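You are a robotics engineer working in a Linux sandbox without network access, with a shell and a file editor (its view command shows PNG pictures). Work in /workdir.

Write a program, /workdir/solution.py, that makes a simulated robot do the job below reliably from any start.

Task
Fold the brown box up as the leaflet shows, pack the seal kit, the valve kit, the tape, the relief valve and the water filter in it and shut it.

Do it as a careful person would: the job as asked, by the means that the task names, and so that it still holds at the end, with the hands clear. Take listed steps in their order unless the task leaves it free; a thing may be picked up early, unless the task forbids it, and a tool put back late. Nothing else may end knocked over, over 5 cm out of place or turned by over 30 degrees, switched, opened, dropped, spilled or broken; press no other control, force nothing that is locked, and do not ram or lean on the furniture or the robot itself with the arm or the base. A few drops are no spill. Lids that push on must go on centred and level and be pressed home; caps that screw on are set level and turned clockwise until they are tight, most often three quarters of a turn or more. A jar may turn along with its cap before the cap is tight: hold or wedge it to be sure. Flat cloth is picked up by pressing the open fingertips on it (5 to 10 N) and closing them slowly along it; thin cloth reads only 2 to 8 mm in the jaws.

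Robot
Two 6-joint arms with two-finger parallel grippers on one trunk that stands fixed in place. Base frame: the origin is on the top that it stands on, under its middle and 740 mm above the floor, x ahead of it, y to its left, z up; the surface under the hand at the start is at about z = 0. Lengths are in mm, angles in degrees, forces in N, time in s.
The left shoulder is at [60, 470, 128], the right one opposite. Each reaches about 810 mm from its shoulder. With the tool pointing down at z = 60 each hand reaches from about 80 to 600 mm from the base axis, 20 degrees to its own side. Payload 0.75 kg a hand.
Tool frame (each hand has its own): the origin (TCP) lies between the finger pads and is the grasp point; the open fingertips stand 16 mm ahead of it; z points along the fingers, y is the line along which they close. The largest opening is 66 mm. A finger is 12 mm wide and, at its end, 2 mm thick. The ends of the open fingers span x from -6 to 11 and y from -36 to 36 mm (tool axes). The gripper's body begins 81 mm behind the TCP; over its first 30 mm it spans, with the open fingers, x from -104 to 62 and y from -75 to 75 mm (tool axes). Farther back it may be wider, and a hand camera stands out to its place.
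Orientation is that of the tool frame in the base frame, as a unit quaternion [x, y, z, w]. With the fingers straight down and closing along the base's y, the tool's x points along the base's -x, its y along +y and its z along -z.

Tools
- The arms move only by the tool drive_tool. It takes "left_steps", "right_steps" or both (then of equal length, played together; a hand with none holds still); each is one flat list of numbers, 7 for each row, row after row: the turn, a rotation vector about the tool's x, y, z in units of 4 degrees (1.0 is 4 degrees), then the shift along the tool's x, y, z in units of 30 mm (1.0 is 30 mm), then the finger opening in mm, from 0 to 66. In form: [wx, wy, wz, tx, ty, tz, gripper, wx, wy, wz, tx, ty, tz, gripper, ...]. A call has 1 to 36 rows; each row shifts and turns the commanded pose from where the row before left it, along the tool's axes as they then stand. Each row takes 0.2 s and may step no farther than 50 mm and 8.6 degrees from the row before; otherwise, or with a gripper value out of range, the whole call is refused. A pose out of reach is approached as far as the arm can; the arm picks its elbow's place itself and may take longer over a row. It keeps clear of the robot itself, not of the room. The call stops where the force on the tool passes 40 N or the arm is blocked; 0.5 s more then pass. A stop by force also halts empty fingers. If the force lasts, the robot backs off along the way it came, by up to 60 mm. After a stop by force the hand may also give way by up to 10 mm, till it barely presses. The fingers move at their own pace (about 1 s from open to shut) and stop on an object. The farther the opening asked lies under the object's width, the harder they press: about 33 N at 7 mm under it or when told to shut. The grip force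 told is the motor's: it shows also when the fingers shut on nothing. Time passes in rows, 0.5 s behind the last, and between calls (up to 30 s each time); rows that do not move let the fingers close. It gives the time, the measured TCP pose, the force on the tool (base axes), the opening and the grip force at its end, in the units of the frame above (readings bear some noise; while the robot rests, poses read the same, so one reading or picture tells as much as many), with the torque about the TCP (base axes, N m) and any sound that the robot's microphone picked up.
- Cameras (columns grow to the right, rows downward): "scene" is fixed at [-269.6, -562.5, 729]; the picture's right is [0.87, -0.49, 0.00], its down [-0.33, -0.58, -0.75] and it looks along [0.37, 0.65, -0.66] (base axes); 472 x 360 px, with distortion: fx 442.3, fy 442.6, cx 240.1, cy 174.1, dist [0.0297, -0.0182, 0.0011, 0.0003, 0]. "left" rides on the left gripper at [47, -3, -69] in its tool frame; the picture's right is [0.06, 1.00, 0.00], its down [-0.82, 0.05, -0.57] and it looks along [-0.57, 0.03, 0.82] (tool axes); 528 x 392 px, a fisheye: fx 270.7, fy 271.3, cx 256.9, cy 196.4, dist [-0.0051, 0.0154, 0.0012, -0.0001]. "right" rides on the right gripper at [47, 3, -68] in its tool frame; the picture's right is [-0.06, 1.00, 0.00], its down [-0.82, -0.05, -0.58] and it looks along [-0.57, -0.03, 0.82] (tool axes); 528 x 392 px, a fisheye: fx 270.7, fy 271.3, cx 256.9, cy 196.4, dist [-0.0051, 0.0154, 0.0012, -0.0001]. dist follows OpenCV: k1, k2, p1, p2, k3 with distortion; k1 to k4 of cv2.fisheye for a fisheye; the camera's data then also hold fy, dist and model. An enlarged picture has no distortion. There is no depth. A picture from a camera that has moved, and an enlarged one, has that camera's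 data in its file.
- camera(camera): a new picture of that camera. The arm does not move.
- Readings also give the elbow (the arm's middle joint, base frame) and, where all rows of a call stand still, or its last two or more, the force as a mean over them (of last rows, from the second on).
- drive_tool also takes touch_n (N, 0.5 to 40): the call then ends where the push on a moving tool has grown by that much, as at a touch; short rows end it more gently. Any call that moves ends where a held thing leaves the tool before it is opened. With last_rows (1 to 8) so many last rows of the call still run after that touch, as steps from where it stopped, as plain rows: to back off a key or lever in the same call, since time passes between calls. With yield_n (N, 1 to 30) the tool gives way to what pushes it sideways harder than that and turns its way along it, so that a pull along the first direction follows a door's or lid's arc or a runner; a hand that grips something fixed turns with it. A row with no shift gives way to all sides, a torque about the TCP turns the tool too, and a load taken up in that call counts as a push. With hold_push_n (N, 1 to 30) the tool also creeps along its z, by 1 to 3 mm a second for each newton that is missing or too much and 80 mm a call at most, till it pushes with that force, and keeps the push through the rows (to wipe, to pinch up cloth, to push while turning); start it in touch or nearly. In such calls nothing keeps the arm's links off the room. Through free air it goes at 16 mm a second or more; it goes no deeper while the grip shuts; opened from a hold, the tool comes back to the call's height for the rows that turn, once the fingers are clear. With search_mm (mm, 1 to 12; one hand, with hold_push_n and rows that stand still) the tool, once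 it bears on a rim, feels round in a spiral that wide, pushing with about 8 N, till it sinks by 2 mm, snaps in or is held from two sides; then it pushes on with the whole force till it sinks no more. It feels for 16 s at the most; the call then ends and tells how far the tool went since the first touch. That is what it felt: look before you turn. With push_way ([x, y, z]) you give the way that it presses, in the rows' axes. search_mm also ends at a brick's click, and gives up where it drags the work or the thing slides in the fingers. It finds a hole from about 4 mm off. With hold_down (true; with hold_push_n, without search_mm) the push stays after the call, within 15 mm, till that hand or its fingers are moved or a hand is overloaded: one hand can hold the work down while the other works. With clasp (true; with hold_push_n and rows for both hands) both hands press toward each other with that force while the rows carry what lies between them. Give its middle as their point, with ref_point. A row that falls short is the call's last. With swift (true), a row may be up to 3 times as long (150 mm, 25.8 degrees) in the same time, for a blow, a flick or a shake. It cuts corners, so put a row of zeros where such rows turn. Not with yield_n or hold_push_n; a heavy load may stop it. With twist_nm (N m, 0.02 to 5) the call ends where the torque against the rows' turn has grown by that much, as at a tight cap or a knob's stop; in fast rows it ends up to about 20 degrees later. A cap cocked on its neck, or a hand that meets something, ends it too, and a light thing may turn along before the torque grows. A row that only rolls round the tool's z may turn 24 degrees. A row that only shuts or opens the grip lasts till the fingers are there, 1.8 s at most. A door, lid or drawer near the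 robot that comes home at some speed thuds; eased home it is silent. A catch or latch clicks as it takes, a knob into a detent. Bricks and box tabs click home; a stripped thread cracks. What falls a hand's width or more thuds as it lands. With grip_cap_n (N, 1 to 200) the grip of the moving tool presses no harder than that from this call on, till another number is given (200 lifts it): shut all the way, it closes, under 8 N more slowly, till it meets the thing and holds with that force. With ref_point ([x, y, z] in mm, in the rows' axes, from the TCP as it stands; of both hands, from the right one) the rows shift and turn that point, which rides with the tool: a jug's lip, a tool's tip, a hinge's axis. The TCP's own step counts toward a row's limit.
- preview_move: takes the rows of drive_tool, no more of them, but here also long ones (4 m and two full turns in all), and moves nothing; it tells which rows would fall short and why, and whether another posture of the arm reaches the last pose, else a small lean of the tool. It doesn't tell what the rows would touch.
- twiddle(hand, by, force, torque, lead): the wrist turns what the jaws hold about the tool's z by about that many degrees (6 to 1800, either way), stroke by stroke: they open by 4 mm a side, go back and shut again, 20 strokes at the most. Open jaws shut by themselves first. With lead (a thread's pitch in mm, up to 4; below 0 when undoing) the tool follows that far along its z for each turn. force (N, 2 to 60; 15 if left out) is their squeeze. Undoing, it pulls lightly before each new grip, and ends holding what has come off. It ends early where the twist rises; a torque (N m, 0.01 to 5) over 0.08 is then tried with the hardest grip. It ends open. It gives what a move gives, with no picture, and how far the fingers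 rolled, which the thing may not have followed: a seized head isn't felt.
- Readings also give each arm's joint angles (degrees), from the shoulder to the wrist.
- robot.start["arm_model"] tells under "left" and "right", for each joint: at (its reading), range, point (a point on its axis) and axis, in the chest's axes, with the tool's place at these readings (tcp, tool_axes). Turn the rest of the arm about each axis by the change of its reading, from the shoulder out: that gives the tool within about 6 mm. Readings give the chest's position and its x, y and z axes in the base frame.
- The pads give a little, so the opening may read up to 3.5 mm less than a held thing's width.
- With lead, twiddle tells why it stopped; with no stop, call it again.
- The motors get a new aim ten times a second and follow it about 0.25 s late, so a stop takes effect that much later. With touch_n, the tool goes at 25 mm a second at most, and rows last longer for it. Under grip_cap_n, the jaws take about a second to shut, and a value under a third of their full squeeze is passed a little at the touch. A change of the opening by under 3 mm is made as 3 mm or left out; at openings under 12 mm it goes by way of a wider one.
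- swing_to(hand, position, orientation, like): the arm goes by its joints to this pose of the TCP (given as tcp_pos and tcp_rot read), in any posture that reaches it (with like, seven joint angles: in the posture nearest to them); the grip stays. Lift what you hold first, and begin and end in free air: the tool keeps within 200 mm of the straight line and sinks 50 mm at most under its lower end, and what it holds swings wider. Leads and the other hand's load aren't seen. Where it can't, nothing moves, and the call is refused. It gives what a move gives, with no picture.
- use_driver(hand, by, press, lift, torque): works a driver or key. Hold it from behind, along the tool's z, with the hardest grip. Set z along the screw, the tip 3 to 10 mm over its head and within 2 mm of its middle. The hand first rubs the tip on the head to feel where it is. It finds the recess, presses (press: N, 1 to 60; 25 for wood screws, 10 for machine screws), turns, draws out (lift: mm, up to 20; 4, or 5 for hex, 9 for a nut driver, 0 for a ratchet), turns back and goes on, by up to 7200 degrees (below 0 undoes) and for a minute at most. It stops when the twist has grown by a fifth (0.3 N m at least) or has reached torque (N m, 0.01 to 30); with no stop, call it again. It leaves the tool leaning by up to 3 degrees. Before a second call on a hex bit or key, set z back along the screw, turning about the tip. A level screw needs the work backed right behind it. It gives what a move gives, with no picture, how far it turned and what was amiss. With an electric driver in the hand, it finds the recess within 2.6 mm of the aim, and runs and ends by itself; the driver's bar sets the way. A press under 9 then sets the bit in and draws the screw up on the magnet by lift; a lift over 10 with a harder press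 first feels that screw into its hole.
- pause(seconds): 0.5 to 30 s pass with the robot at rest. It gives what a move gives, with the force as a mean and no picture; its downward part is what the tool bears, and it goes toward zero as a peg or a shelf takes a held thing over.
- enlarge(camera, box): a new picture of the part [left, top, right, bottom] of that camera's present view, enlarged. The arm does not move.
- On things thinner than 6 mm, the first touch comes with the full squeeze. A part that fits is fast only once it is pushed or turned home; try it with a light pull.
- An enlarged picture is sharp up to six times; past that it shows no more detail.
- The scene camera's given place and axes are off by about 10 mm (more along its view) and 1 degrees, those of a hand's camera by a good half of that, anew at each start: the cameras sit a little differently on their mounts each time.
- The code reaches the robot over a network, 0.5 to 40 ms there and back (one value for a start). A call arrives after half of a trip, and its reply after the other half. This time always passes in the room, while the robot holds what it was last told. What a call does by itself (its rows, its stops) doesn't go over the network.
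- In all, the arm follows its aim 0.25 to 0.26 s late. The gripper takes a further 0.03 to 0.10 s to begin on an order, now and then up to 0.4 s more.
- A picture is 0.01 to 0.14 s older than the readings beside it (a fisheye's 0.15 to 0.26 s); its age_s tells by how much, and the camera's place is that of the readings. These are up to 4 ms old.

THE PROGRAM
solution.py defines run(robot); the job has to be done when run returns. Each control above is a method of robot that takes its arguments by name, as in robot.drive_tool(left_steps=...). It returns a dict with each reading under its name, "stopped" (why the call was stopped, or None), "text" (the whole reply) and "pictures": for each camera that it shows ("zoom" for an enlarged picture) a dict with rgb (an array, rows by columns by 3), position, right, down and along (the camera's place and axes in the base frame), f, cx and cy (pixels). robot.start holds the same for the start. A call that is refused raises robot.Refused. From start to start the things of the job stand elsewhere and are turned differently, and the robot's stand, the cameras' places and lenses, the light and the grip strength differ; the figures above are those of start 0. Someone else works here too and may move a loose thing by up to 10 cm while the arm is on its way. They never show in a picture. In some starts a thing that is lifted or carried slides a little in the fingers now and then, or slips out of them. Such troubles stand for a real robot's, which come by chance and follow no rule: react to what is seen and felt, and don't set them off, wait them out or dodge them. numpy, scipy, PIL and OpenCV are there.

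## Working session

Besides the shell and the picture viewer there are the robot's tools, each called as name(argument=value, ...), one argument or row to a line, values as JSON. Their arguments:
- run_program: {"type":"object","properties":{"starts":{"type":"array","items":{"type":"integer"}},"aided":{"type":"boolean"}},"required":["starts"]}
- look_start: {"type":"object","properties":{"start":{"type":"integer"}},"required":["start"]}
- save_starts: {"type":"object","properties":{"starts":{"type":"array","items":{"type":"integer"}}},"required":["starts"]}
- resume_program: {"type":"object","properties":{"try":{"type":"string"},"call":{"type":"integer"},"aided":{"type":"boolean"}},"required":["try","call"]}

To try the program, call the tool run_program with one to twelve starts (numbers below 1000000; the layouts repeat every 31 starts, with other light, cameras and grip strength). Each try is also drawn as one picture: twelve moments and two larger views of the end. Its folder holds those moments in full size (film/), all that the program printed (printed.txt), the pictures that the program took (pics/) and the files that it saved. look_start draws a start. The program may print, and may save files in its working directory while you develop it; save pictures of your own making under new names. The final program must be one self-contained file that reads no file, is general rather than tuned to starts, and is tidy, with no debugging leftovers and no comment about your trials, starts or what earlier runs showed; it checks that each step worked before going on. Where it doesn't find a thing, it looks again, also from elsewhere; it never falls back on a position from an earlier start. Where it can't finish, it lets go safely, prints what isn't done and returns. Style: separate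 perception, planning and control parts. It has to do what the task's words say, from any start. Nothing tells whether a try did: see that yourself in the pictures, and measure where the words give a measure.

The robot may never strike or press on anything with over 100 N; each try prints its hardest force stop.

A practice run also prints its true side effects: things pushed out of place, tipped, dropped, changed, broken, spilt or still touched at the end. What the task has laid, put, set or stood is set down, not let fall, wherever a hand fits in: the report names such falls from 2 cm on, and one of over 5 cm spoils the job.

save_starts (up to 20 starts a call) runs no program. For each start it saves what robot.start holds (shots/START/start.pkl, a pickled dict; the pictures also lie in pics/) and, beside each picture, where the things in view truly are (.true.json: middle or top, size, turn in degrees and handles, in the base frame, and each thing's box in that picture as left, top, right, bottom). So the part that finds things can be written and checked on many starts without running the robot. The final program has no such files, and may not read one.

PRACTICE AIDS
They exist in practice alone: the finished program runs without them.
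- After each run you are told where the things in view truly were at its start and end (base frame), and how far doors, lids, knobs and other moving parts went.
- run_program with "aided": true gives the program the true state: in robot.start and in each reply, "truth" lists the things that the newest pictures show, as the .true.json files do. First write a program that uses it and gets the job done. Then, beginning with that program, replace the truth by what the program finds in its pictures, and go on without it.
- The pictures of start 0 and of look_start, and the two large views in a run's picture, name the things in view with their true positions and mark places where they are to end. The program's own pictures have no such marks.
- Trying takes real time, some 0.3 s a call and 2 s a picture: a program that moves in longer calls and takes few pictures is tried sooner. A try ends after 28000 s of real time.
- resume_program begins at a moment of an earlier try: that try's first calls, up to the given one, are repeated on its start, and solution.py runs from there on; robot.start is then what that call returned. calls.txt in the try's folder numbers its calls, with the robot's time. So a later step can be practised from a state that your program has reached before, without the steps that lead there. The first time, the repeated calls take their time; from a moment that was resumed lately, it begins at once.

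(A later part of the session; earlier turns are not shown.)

```bash
cd /workdir; ls -R runs/003_start17; head -1 runs/003_start17/printed.txt; cat runs/003_start17/calls.txt; cat > mont.py <<'EOF'
import sys, cv2, numpy as np
def mont(files,out,cols=3,scale=1.0,label=True):
    ims=[]
    for f in files:
        im=cv2.imread(f) if isinstance(f,str) else f
        if scale!=1: im=cv2.resize(im,None,fx=scale,fy=scale,interpolation=cv2.INTER_CUBIC if scale>1 else cv2.INTER_AREA)
        if label and isinstance(f,str): cv2.putText(im,f.split('/')[-1][:-4],(3,14),0,0.5,(0,255,255),1)
        ims.append(im)
    H=max(i.shape[0] for i in ims);W=max(i.shape[1] for i in ims)
    cols=min(cols,len(ims))
    rows=(len(ims)+cols-1)//cols
    o=np.zeros((rows*H,cols*W,3),np.uint8)
    for k,i in enumerate(ims): o[k//cols*H:k//cols*H+i.shape[0],k%cols*W:k%cols*W+i.shape[1]]=i
    cv2.imwrite(out,o)
if __name__=='__main__':
    mont(sys.argv[4:],sys.argv[1],int(sys.argv[2]),float(sys.argv[3]))
EOF
python3 mont.py view/a.png 2 1.7 $(ls runs/003_start17/pics/*zoom*.png | sed -n 2,5p)
```

```text
runs/003_start17:
calls.txt
film
film.png
pics
printed.txt
solution.py

runs/003_start17/film:
00_0s.png
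01_0s.png
02_0s.png
03_0s.png
04_0s.png
05_0s.png
06_0s.png
07_0s.png
08_0s.png
09_0s.png
10_0s.png
11_0s.png

runs/003_start17/pics:
000_left.json
000_left.png
000_right.json
000_right.png
000_scene.json
000_scene.png
001_zoom.json
001_zoom.png
002_zoom.json
002_zoom.png
003_zoom.json
003_zoom.png
004_zoom.json
004_zoom.png
005_zoom.json
005_zoom.png
006_zoom.json
006_zoom.png
['Refused', 'start']
1 0.0 s enlarge
2 0.1 s enlarge
3 0.1 s enlarge
4 0.1 s enlarge
5 0.1 s enlarge
6 0.2 s enlarge
```

View /workdir/view/a.png

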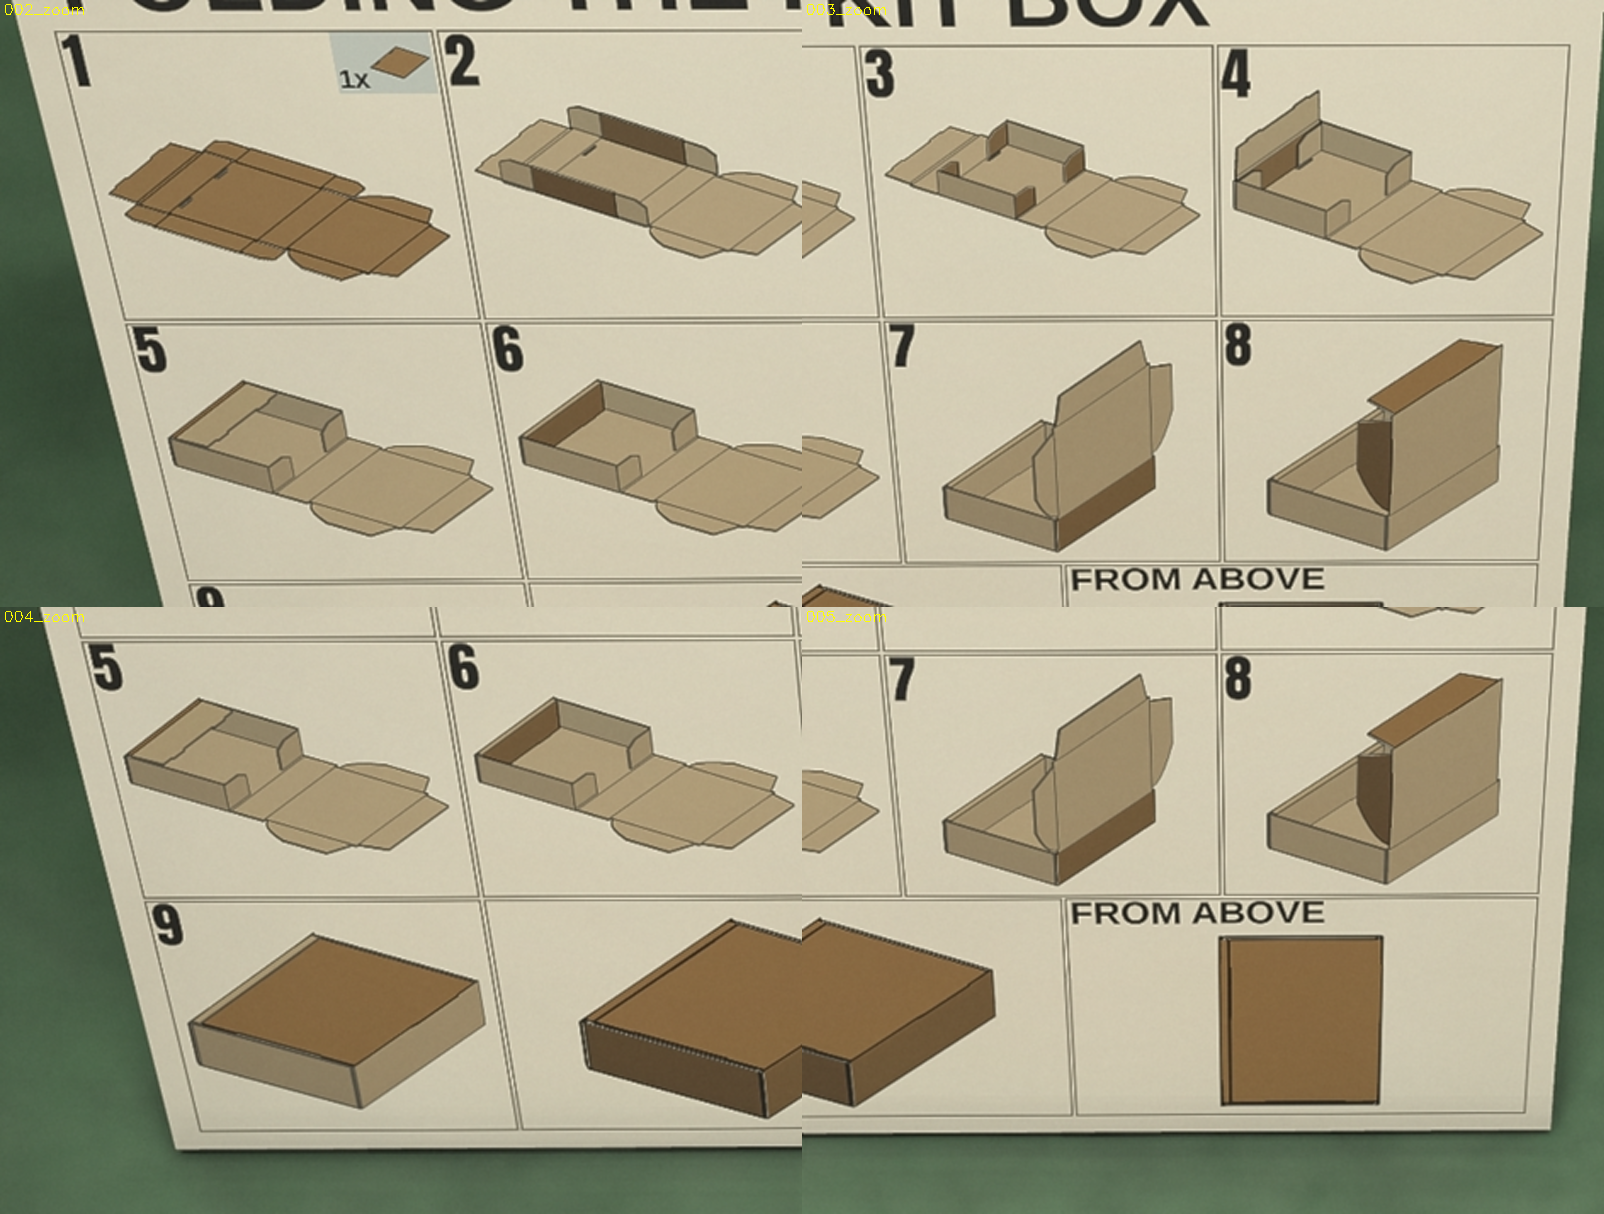

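```bash
cd /workdir; python3 -c "
import json,pickle,numpy as np,collections
A=collections.defaultdict(list)
for i in range(31):
    T={}
    for c in ['scene','left','right']:
        for t in json.load(open(f'shots/{i}/pics/000_{c}.true.json'))['things']: T[t['name']]=t
    b=T['brown box'];a=np.radians(b['yaw']);R=np.array([[np.cos(a),np.sin(a),0],[-np.sin(a),np.cos(a),0],[0,0,1]]);c=np.array(b['centre']);c[2]=0
    for n,t in T.items():
        if 'pivot' in t:
            h=t.get('handles',[t['centre']])[0]
            A[n].append(np.r_[R@(t['centre']-c),R@(t['pivot']-c),R@t['axis'],R@(h-c),t['shut_open'],t['now']])
    if i in (2,11,16): print(i,[(n,t['centre'],t['yaw']) for n,t in T.items() if 'size' in t and 'centre' in t])
np.set_printoptions(precision=1,suppress=True,linewidth=200)
for n in sorted(A): print(f'{n:28s}',len(A[n]),np.mean(A[n],0), np.ptp(np.array(A[n])[:,-1]))
for i in range(31):
    d=pickle.load(open(f'shots/{i}/start.pkl','rb'))
    print(i,d['left_tcp_pos'],d['right_tcp_pos'],d['pictures']['scene']['position'],d['pictures']['scene']['f'],d['pictures']['scene']['rgb'].shape,d['pictures']['left']['f'],d['pictures']['left']['rgb'].shape,d['pictures']['left']['model'])
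"; python3 mont.py view/a.png 2 2 shots/2/pics/000_scene.png shots/11/pics/000_scene.png
```

```text
2 [('brown box', [186.0, -96.0, 2.0], -165.0), ('seal kit', [210.0, 186.0, 22.0], 177.0), ('valve kit', [212.0, 286.0, 22.0], -178.0), ('tape', [110.0, 189.0, 21.0], 89.0), ('relief valve', [107.0, 289.0, 23.0], 89.0), ('water filter', [21.0, 241.0, 23.0], 179.0), ('spares board', [126.0, 239.0, 6.0], 89.0)]
11 [('brown box', [196.0, -95.0, 2.0], -165.0), ('seal kit', [247.0, 211.0, 22.0], 177.0), ('valve kit', [249.0, 310.0, 22.0], -178.0), ('tape', [147.0, 212.0, 21.0], 89.0), ('relief valve', [144.0, 312.0, 23.0], 89.0), ('water filter', [58.0, 264.0, 23.0], 179.0), ('spares board', [163.0, 262.0, 6.0], 89.0)]
16 [('brown box', [192.0, -58.0, 2.0], 170.0), ('seal kit', [236.0, 209.0, 22.0], 178.0), ('valve kit', [236.0, 309.0, 22.0], -177.0), ('tape', [136.0, 209.0, 21.0], 90.0), ('relief valve', [131.0, 309.0, 23.0], 90.0), ('water filter', [46.0, 259.0, 23.0], -180.0), ('spares board', [151.0, 259.0, 6.0], 90.0)]
brown box back wall          12 [ -0.4 108.4   2.   -0.2  81.7   2.    1.    0.    0.   -0.4 108.4   2.   90.    0.    0. ] 0.0
brown box front wall         9 [  -0.7 -108.3    2.    -0.5  -81.6    2.    -1.     0.     0.    -0.7 -108.3    2.    90.     0.     0. ] 0.0
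brown box inner wall         10 [  -0.6 -167.4    2.    -0.5 -141.5    2.    -1.     0.     0.    -0.8 -185.6    2.    90.     0.     0. ] 0.0
brown box left back ear      3 [-133.2  107.6    2.  -133.6   77.8    2.     1.     0.     0.  -122.4  130.1    2.    90.     0.     0. ] 0.0
brown box left front ear     4 [-133.2 -107.9    2.  -134.2  -78.2    2.    -1.    -0.     0.  -122.6 -130.3    2.    90.     0.     0. ] 0.0
brown box left lid wing      4 [-122.3  214.5    2.  -101.9  211.3    2.    -0.     1.     0.  -138.9  227.1    2.    90.     0.     0. ] 0.0
brown box lid                20 [ -0.3 211.3   2.   -0.2 134.7   2.    1.    0.    0.   -0.3 211.3   2.   90.    0.    0. ] 0.0
brown box lid flap           14 [ -0.2 309.8   2.   -0.1 287.7   2.    1.    0.    0.   -0.4 324.7   2.   90.    0.    0. ] 0.0
brown box right back ear     28 [132.8 107.6   2.  133.7  78.3   2.    1.    0.    0.  128.7 130.3   2.   90.    0.    0. ] 0.0
brown box right front ear    10 [ 132.6 -107.9    2.   133.2  -78.5    2.    -1.     0.     0.   128.  -130.6    2.    90.     0.     0. ] 0.0
brown box right lid wing     21 [122.  214.8   2.  101.6 211.5   2.    0.   -1.    0.  138.7 227.4   2.   90.    0.    0. ] 0.0
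brown box right side         22 [133.   -0.1   2.  106.4   0.1   2.    0.   -1.    0.  133.   -0.1   2.   90.    0.    0. ] 0.0
brown box wall top           9 [  -0.7 -138.2    2.    -0.7 -134.6    2.    -1.     0.     0.    -0.7 -138.2    2.    90.     0.     0. ] 0.0
0 [393.8, 469.6, 201.7] [292.8, -348.3, 325.0] [-269.6 -562.5  729. ] 442.3 (360, 472, 3) 270.7 (392, 528, 3) fisheye
1 [287.6, -11.4, 206.3] [288.4, -303.9, 333.0] [-274.1 -476.6  846.3] 398.5 (360, 472, 3) 270.7 (392, 528, 3) fisheye
2 [374.1, 443.9, 265.6] [394.9, -469.7, 202.1] [ 353.    83.5 1100.9] 468.4 (360, 472, 3) 270.7 (392, 528, 3) fisheye
3 [287.2, -4.9, 202.7] [339.3, -444.9, 229.9] [-446.7    4.2 1431. ] 491.8 (360, 472, 3) 270.7 (392, 528, 3) fisheye
4 [394.8, 468.6, 220.1] [342.0, -360.9, 227.5] [-780.3 -555.8  881. ] 491.8 (360, 472, 3) 270.7 (392, 528, 3) fisheye
5 [395.9, 471.0, 281.8] [302.8, -362.6, 286.8] [ -92.    59.4 1080.9] 321.7 (360, 472, 3) 270.7 (392, 528, 3) fisheye
6 [286.6, -13.3, 202.3] [382.6, -436.9, 272.2] [-680.7 -801.7  859.1] 491.8 (360, 472, 3) 270.7 (392, 528, 3) fisheye
7 [286.7, -15.0, 202.8] [332.8, -388.8, 239.8] [-277.     5.9 1068.3] 471.8 (360, 472, 3) 270.7 (392, 528, 3) fisheye
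8 [394.8, 468.9, 227.8] [333.2, -452.8, 234.6] [-124.1  296.6 1085.8] 429.4 (360, 472, 3) 270.7 (392, 528, 3) fisheye
9 [396.2, 468.4, 279.7] [333.2, -383.5, 286.6] [-160.6  197.3 1078.7] 348.7 (360, 472, 3) 270.7 (392, 528, 3) fisheye
10 [394.2, 468.9, 201.7] [369.1, -403.7, 312.3] [-136.8  884.8 1193.4] 491.8 (360, 472, 3) 270.7 (392, 528, 3) fisheye
11 [316.8, 364.5, 234.5] [394.3, -470.3, 202.0] [ 374.2  253.5 1007.2] 447.7 (360, 472, 3) 270.7 (392, 528, 3) fisheye
12 [394.3, 468.4, 202.2] [349.3, -427.3, 331.8] [-215.2  -10.1 1129. ] 396.4 (360, 472, 3) 270.7 (392, 528, 3) fisheye
13 [394.7, 468.7, 202.1] [347.0, -399.8, 320.4] [-121.7  200.6 1113. ] 337.4 (360, 472, 3) 270.7 (392, 528, 3) fisheye
14 [395.4, 472.2, 236.2] [290.2, -399.5, 242.7] [-166.   162.2 1097.3] 351.9 (360, 472, 3) 270.7 (392, 528, 3) fisheye
15 [287.4, -11.3, 203.7] [294.5, -332.7, 331.2] [-202.8 -623.7  703. ] 441.6 (360, 472, 3) 270.7 (392, 528, 3) fisheye
16 [276.9, 314.5, 327.8] [394.8, -470.1, 202.2] [ 309.1   79.3 1050.7] 411.1 (360, 472, 3) 270.7 (392, 528, 3) fisheye
17 [395.3, 468.5, 254.8] [293.7, -340.1, 260.9] [-153.2   67.8 1068. ] 399.4 (360, 472, 3) 270.7 (392, 528, 3) fisheye
18 [396.2, 470.2, 274.1] [329.8, -460.3, 280.1] [-214.   269.  1074.6] 366.8 (360, 472, 3) 270.7 (392, 528, 3) fisheye
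19 [286.8, -15.3, 202.2] [334.1, -325.9, 277.7] [-270.    26.8 1037.6] 491.8 (360, 472, 3) 270.7 (392, 528, 3) fisheye
20 [396.2, 468.1, 277.5] [350.5, -414.5, 284.2] [-289.9   58.1 1443.3] 491.8 (360, 472, 3) 270.7 (392, 528, 3) fisheye
21 [394.0, 471.6, 201.6] [377.5, -448.3, 303.9] [-161.6  119.8 1166.5] 419.6 (360, 472, 3) 270.7 (392, 528, 3) fisheye
22 [287.2, -6.1, 202.7] [365.9, -439.3, 239.1] [-361.7 -215.4 1398.5] 491.8 (360, 472, 3) 270.7 (392, 528, 3) fisheye
23 [395.1, 469.4, 235.5] [318.7, -432.0, 242.9] [-149.   226.2 1097.2] 326.6 (360, 472, 3) 270.7 (392, 528, 3) fisheye
24 [287.5, -11.2, 202.4] [298.0, -386.2, 247.5] [-177.7   49.1 1073.3] 461.3 (360, 472, 3) 270.7 (392, 528, 3) fisheye
25 [394.6, 471.8, 202.0] [267.9, -394.9, 312.1] [-532.8 1219.6 1282. ] 491.8 (360, 472, 3) 270.7 (392, 528, 3) fisheye
26 [395.8, 470.4, 264.4] [270.1, -404.7, 271.3] [-168.2 -532.8  877. ] 375.2 (360, 472, 3) 270.7 (392, 528, 3) fisheye
27 [394.2, 471.3, 202.0] [326.7, -500.6, 318.4] [-316.1   36.5 1451.1] 491.8 (360, 472, 3) 270.7 (392, 528, 3) fisheye
28 [394.7, 471.7, 226.2] [352.4, -398.5, 234.1] [-307.   119.5 1425.2] 491.8 (360, 472, 3) 270.7 (392, 528, 3) fisheye
29 [394.2, 469.8, 202.2] [308.0, -338.4, 326.9] [-259.6 -553.5  735. ] 424.5 (360, 472, 3) 270.7 (392, 528, 3) fisheye
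30 [393.9, 471.8, 201.7] [317.9, -400.5, 314.7] [-163.9  152.8 1080.8] 391.1 (360, 472, 3) 270.7 (392, 528, 3) fisheye
```

View /workdir/view/a.png

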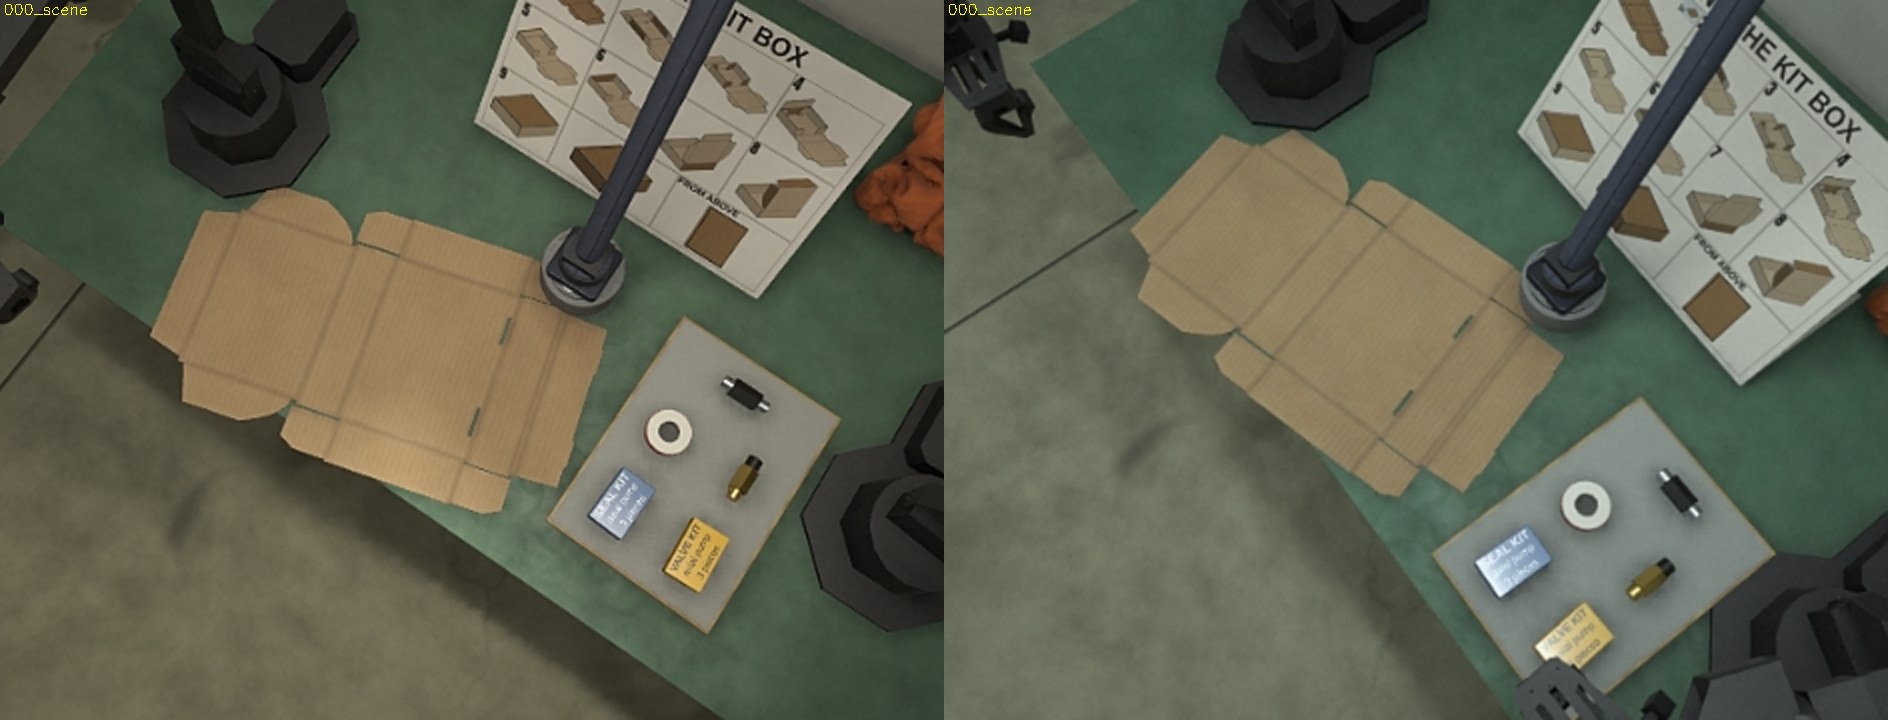

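View /workdir/runs/003_start17/film.png

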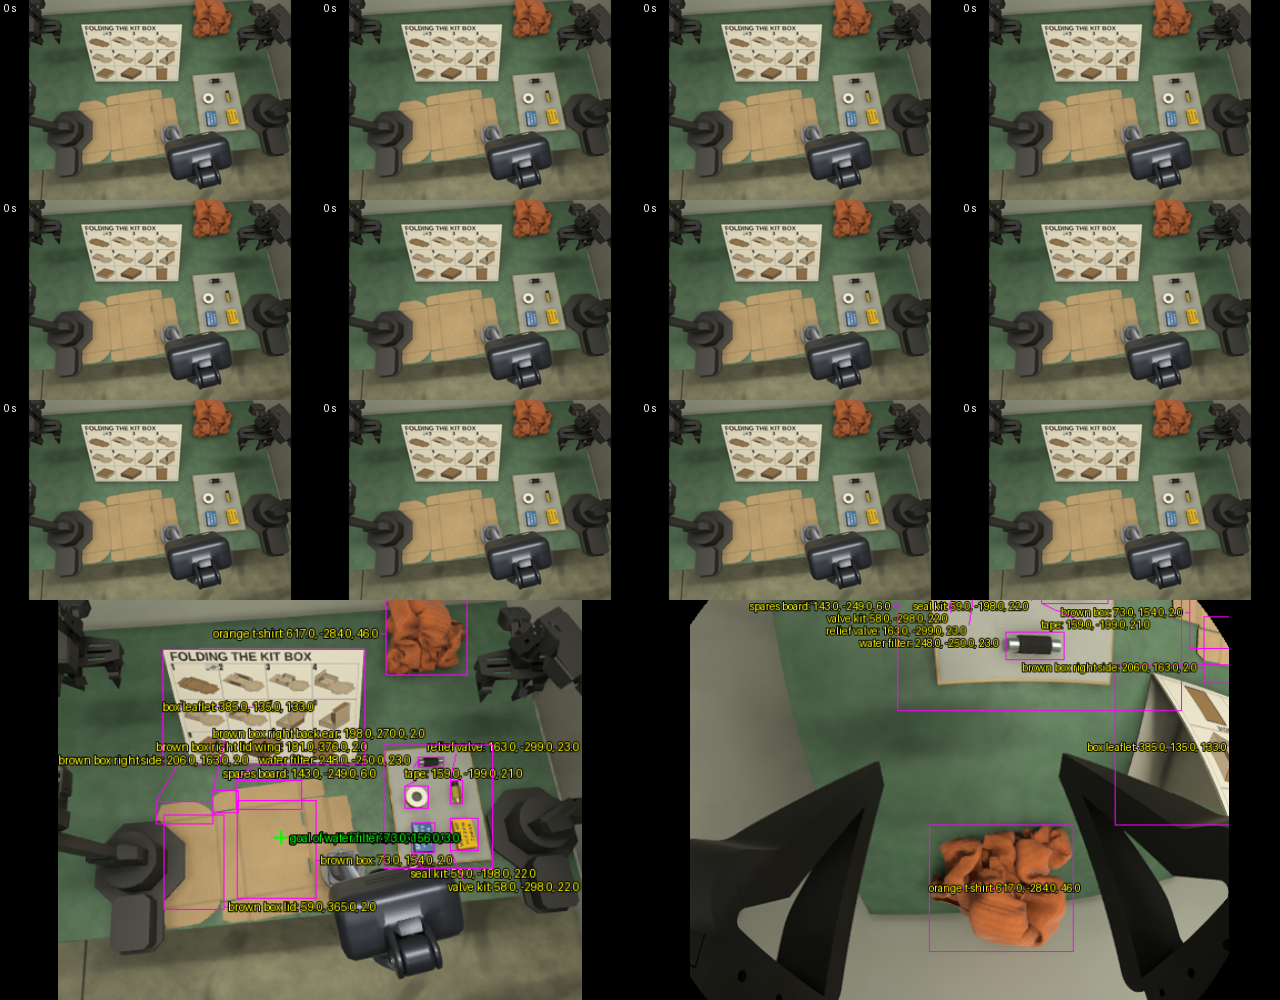

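```bash
cd /workdir; cat > solution.py <<'EOF'
import numpy as np, json, time, os
from scipy.spatial.transform import Rotation as Rot
def rows_to(p0,R0,p1,R1,g,n):
    rv=Rot.from_matrix(R0.T@R1).as_rotvec()/n
    out=[];R=R0
    for i in range(n):
        out+=list(np.degrees(rv)/4)+list(R.T@(p1-p0)/n/30)+[g]
        R=R@Rot.from_rotvec(rv).as_matrix()
    return [float(v) for v in out]
def run(robot):
    s=robot.start
    def pose(r,h): return np.array(r[h+'_tcp_pos']),Rot.from_quat(r[h+'_tcp_rot']).as_matrix()
    t=time.time()
    r=robot.drive_tool(right_steps=[0,0,0,0,0,0,66])
    print(time.time()-t, r.keys(), r['pictures'].keys() if 'pictures' in r else None); print(r['text'])
    for i in range(3):
        r=robot.drive_tool(right_steps=[0,0,0,0,0,0,66]); print(r['time'],r['right_tcp_pos'],r['right_tcp_rot'])
    for i in range(8):
        r=robot.drive_tool(right_steps=[0,0,0,0,2/30,0,66]); print(r['time'],r['right_tcp_pos'],r['right_tcp_rot'],r['right_wrist_force'])
    for i in range(8):
        r=robot.drive_tool(right_steps=[0,0,0,0,0,-2/30,66]); print(r['time'],r['right_tcp_pos'],r['right_tcp_rot'],r['right_wrist_force'])
    for i in range(8):
        r=robot.drive_tool(right_steps=[0,0,0,0,0,2/30,66]); print(r['time'],r['right_tcp_pos'],r['right_tcp_rot'],r['right_wrist_force'])
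    p,R=pose(r,'right')
    for tgt in ([0,0,200],[0,0,40],[60,0,60],[120,0,60],[-100,-100,60],[150,160,30]):
        v=robot.preview_move(right_steps=rows_to(p,R,np.array(tgt,float),R,66,20)); print(tgt,v)
    t=time.time()
    r=robot.drive_tool(right_steps=rows_to(p,R,np.array([100,-200,200.]),R,0,20)); print(time.time()-t,r['text'])
    p,R=pose(r,'right')
    r=robot.drive_tool(right_steps=rows_to(p,R,np.array([0,0,200.]),R,0,30)); print(time.time()-t,r['text'])
    t=time.time()
    for c in ('scene','right'):
        r=robot.camera(camera=c); print(time.time()-t,r.keys(),r['text'])
EOF
```

```text
(no output)
```

run_program(
  starts=[0],
  aided=true,
)

```text
start 0: the program ran to its end; ended at 31 s after 38 calls; force stops 0; side effects: none; picture: runs/004_start0/film.png
truly, at the start (base frame, mm): brown box middle [79.0, 160.0, 2.0], turned 8.0 degrees; seal kit middle [28.0, -129.0, 22.0], turned -6.0 degrees; brown box inside top [79.0, 162.0, 3.0], turned 8.0 degrees; valve kit middle [21.0, -229.0, 22.0], turned -1.0 degrees; tape middle [127.0, -136.0, 21.0], turned -94.0 degrees; relief valve middle [126.0, -236.0, 23.0], turned -94.0 degrees; water filter middle [214.0, -192.0, 23.0], turned -4.0 degrees; brown box right lid wing middle [169.0, 391.0, 2.0], turned to 0.0 degrees (shut 90.0, open 0.0); brown box right back ear middle [195.0, 286.0, 2.0], turned to 0.0 degrees (shut 90.0, open 0.0); brown box right side middle [211.0, 180.0, 2.0], turned to 0.0 degrees (shut 90.0, open 0.0); box leaflet middle [395.0, 89.0, 133.0], turned -90.0 degrees; spares board middle [109.0, -185.0, 6.0], turned -94.0 degrees; brown box lid middle [48.0, 369.0, 2.0], turned to 0.0 degrees (shut 90.0, open 0.0); orange t-shirt middle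 [617.0, -284.0, 46.0], its own corners (two of the hem, then the upper outer ends) [[518.0, -241.0, 2.0], [550.0, -259.0, 1.0], [520.0, -323.0, 30.0], [520.0, -309.0, 4.0]], the middle of its top edge [675.0, -305.0, 79.0], 12% lying open; brown box back wall middle [63.0, 268.0, 2.0], turned to -0.0 degrees (shut 90.0, open 0.0)
truly, at the end (base frame, mm): brown box middle [79.0, 160.0, 2.0], turned 8.0 degrees; seal kit middle [28.0, -129.0, 22.0], turned -6.0 degrees; brown box inside top [79.0, 162.0, 3.0], turned 8.0 degrees; valve kit middle [21.0, -229.0, 22.0], turned -1.0 degrees; tape middle [127.0, -136.0, 21.0], turned -94.0 degrees; relief valve middle [126.0, -236.0, 23.0], turned -94.0 degrees; water filter middle [214.0, -192.0, 23.0], turned -4.0 degrees; brown box left front ear middle [-37.0, 35.0, 2.0], turned to -0.0 degrees (shut 90.0, open 0.0); brown box inner wall middle [103.0, -5.0, 2.0], turned to -0.0 degrees (shut 90.0, open 0.0); brown box wall top middle [99.0, 24.0, 2.0], turned to -0.0 degrees (shut 90.0, open 0.0); brown box front wall middle [95.0, 53.0, 2.0], turned to -0.0 degrees (shut 90.0, open 0.0); brown box left side middle [-53.0, 141.0, 2.0], turned to 0.0 degrees (shut 90.0, open 0.0); spares board middle [109.0, -185.0, 6.0], turned -94.0 degrees; brown box right front ear middle [226.0, 73.0, 2.0], turned to -0.0 degrees (shut 90.0, open 0.0); brown box right lid wing middle [169.0, 391.0, 2.0], turned to 0.0 degrees (shut 90.0, open 0.0); brown box right back ear middle [195.0, 286.0, 2.0], turned to 0.0 degrees (shut 90.0, open 0.0)
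truly, parts that move: brown box right lid wing turns from 90 (shut) to 0 (open) degrees: 0 at the start, 0 to 0 on the way, 0 at the end; brown box right back ear turns from 90 (shut) to 0 (open) degrees: 0 at the start, 0 to 0 on the way, 0 at the end; brown box right side turns from 90 (shut) to 0 (open) degrees: 0 at the start, 0 to 0 on the way, 0 at the end; brown box lid turns from 90 (shut) to 0 (open) degrees: 0 at the start, 0 to 0 on the way, 0 at the end; brown box back wall turns from 90 (shut) to 0 (open) degrees: -0 at the start, -0 to -0 on the way, -0 at the end; brown box inner wall turns from 90 (shut) to 0 (open) degrees: -0 at the start, -0 to -0 on the way, -0 at the end; brown box wall top turns from 90 (shut) to 0 (open) degrees: -0 at the start, -0 to -0 on the way, -0 at the end; brown box front wall turns from 90 (shut) to 0 (open) degrees: -0 at the start, -0 to -0 on the way, -0 at the end
', 'axis': [0.99, 0.15, 0.0], 'pivot': [60.0, 294.0, 2.0], 'now': 0.0, 'shut_open': [90.0, 0.0]}, {'name': 'orange t-shirt', 'centre': [617.0, -284.0, 46.0], 'corners': [[536.0, -379.0, 5.0], [662.0, -401.0, 10.0], [703.0, -197.0, 67.0], [521.0, -181.0, 15.0]], 'top_z': 141.0, 'own_corners': [[518.0, -241.0, 2.0], [550.0, -259.0, 1.0], [520.0, -323.0, 30.0], [520.0, -309.0, 4.0]], 'lies_open': 0.12, 'neck': [675.0, -305.0, 79.0]}, {'name': 'brown box back wall', 'centre': [63.0, 268.0, 2.0], 'moves': 'turns', 'axis': [0.99, 0.15, 0.0], 'pivot': [67.0, 241.0, 2.0], 'now': -0.0, 'shut_open': [90.0, 0.0]}], 'pictures': {}}
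5.098280668258667 time: 24.7
left_tcp_pos: [393.8, 469.7, 201.5]
left_tcp_rot: [0.004, 1.0, 0.001, -0.011]
left_wrist_force: [-0.9, -0.5, -0.6]
left_wrist_torque: [0.01, 0.01, 0.0]
left_finger_gap: 66.0
left_finger_force: 0.1
left_joint angles: [0.1, -3.7, 0.0, 99.5, -0.1, 85.5, -0.4]
left_elbow: [100.1, 470.0, 431.2]
right_tcp_pos: [99.4, -200.7, 201.6]
right_tcp_rot: [0.0, 1.0, -0.003, -0.002]
right_wrist_force: [0.7, 0.4, 2.1]
right_wrist_torque: [-0.08, 0.04, 0.09]
right_finger_gap: 0.0
right_finger_force: 23.3
right_joint angles: [81.5, -16.0, 0.0, 112.0, 0.2, 84.3, 81.5]
right_elbow: [56.0, -495.1, 433.1]
right joints allow a turn about the tool's z of: [90.0, -250.0]
chest position: [-0.1, 0.0, 128.2]
chest axes: [[1.0, 0.0, 0.0], [0.0, 1.0, 0.0], [0.0, 0.0, 1.0]]
11.43236517906189 time: 30.6
left_tcp_pos: [393.8, 469.8, 201.5]
left_tcp_rot: [0.004, 1.0, 0.001, -0.01]
left_wrist_force: [0.6, 0.0, 0.9]
left_wrist_torque: [0.03, 0.0, -0.01]
left_finger_gap: 66.0
left_finger_force: 0.0
left_joint angles: [0.1, -3.7, 0.0, 99.5, -0.1, 85.5, -0.4]
left_elbow: [100.1, 470.0, 431.2]
right_tcp_pos: [15.9, -26.0, 195.1]
right_tcp_rot: [0.001, 1.0, -0.012, 0.0]
right_wrist_force: [1.6, -8.8, -4.6]
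right_wrist_torque: [0.05, 0.05, 0.09]
right_finger_gap: 0.0
right_finger_force: 23.2
right_joint angles: [95.6, 18.3, 0.0, 71.6, 0.1, 91.4, 95.6]
right_elbow: [44.9, -320.0, 393.9]
right hand out of reach, approached as far as the arm can: row 27 (row 27: the arm would meet the robot's body; short by 7.0 mm and 0.0 degrees)
right joints allow a turn about the tool's z of: [0.0, -40.0]
chest position: [-0.1, 0.0, 128.2]
chest axes: [[1.0, 0.0, 0.0], [0.0, 1.0, 0.0], [0.0, 0.0, 1.0]]
1.6232869625091553 dict_keys(['stopped', 'text', 'taken', 'truth', 'pictures']) taken
3.440202474594116 dict_keys(['stopped', 'text', 'taken', 'truth', 'pictures']) taken
```

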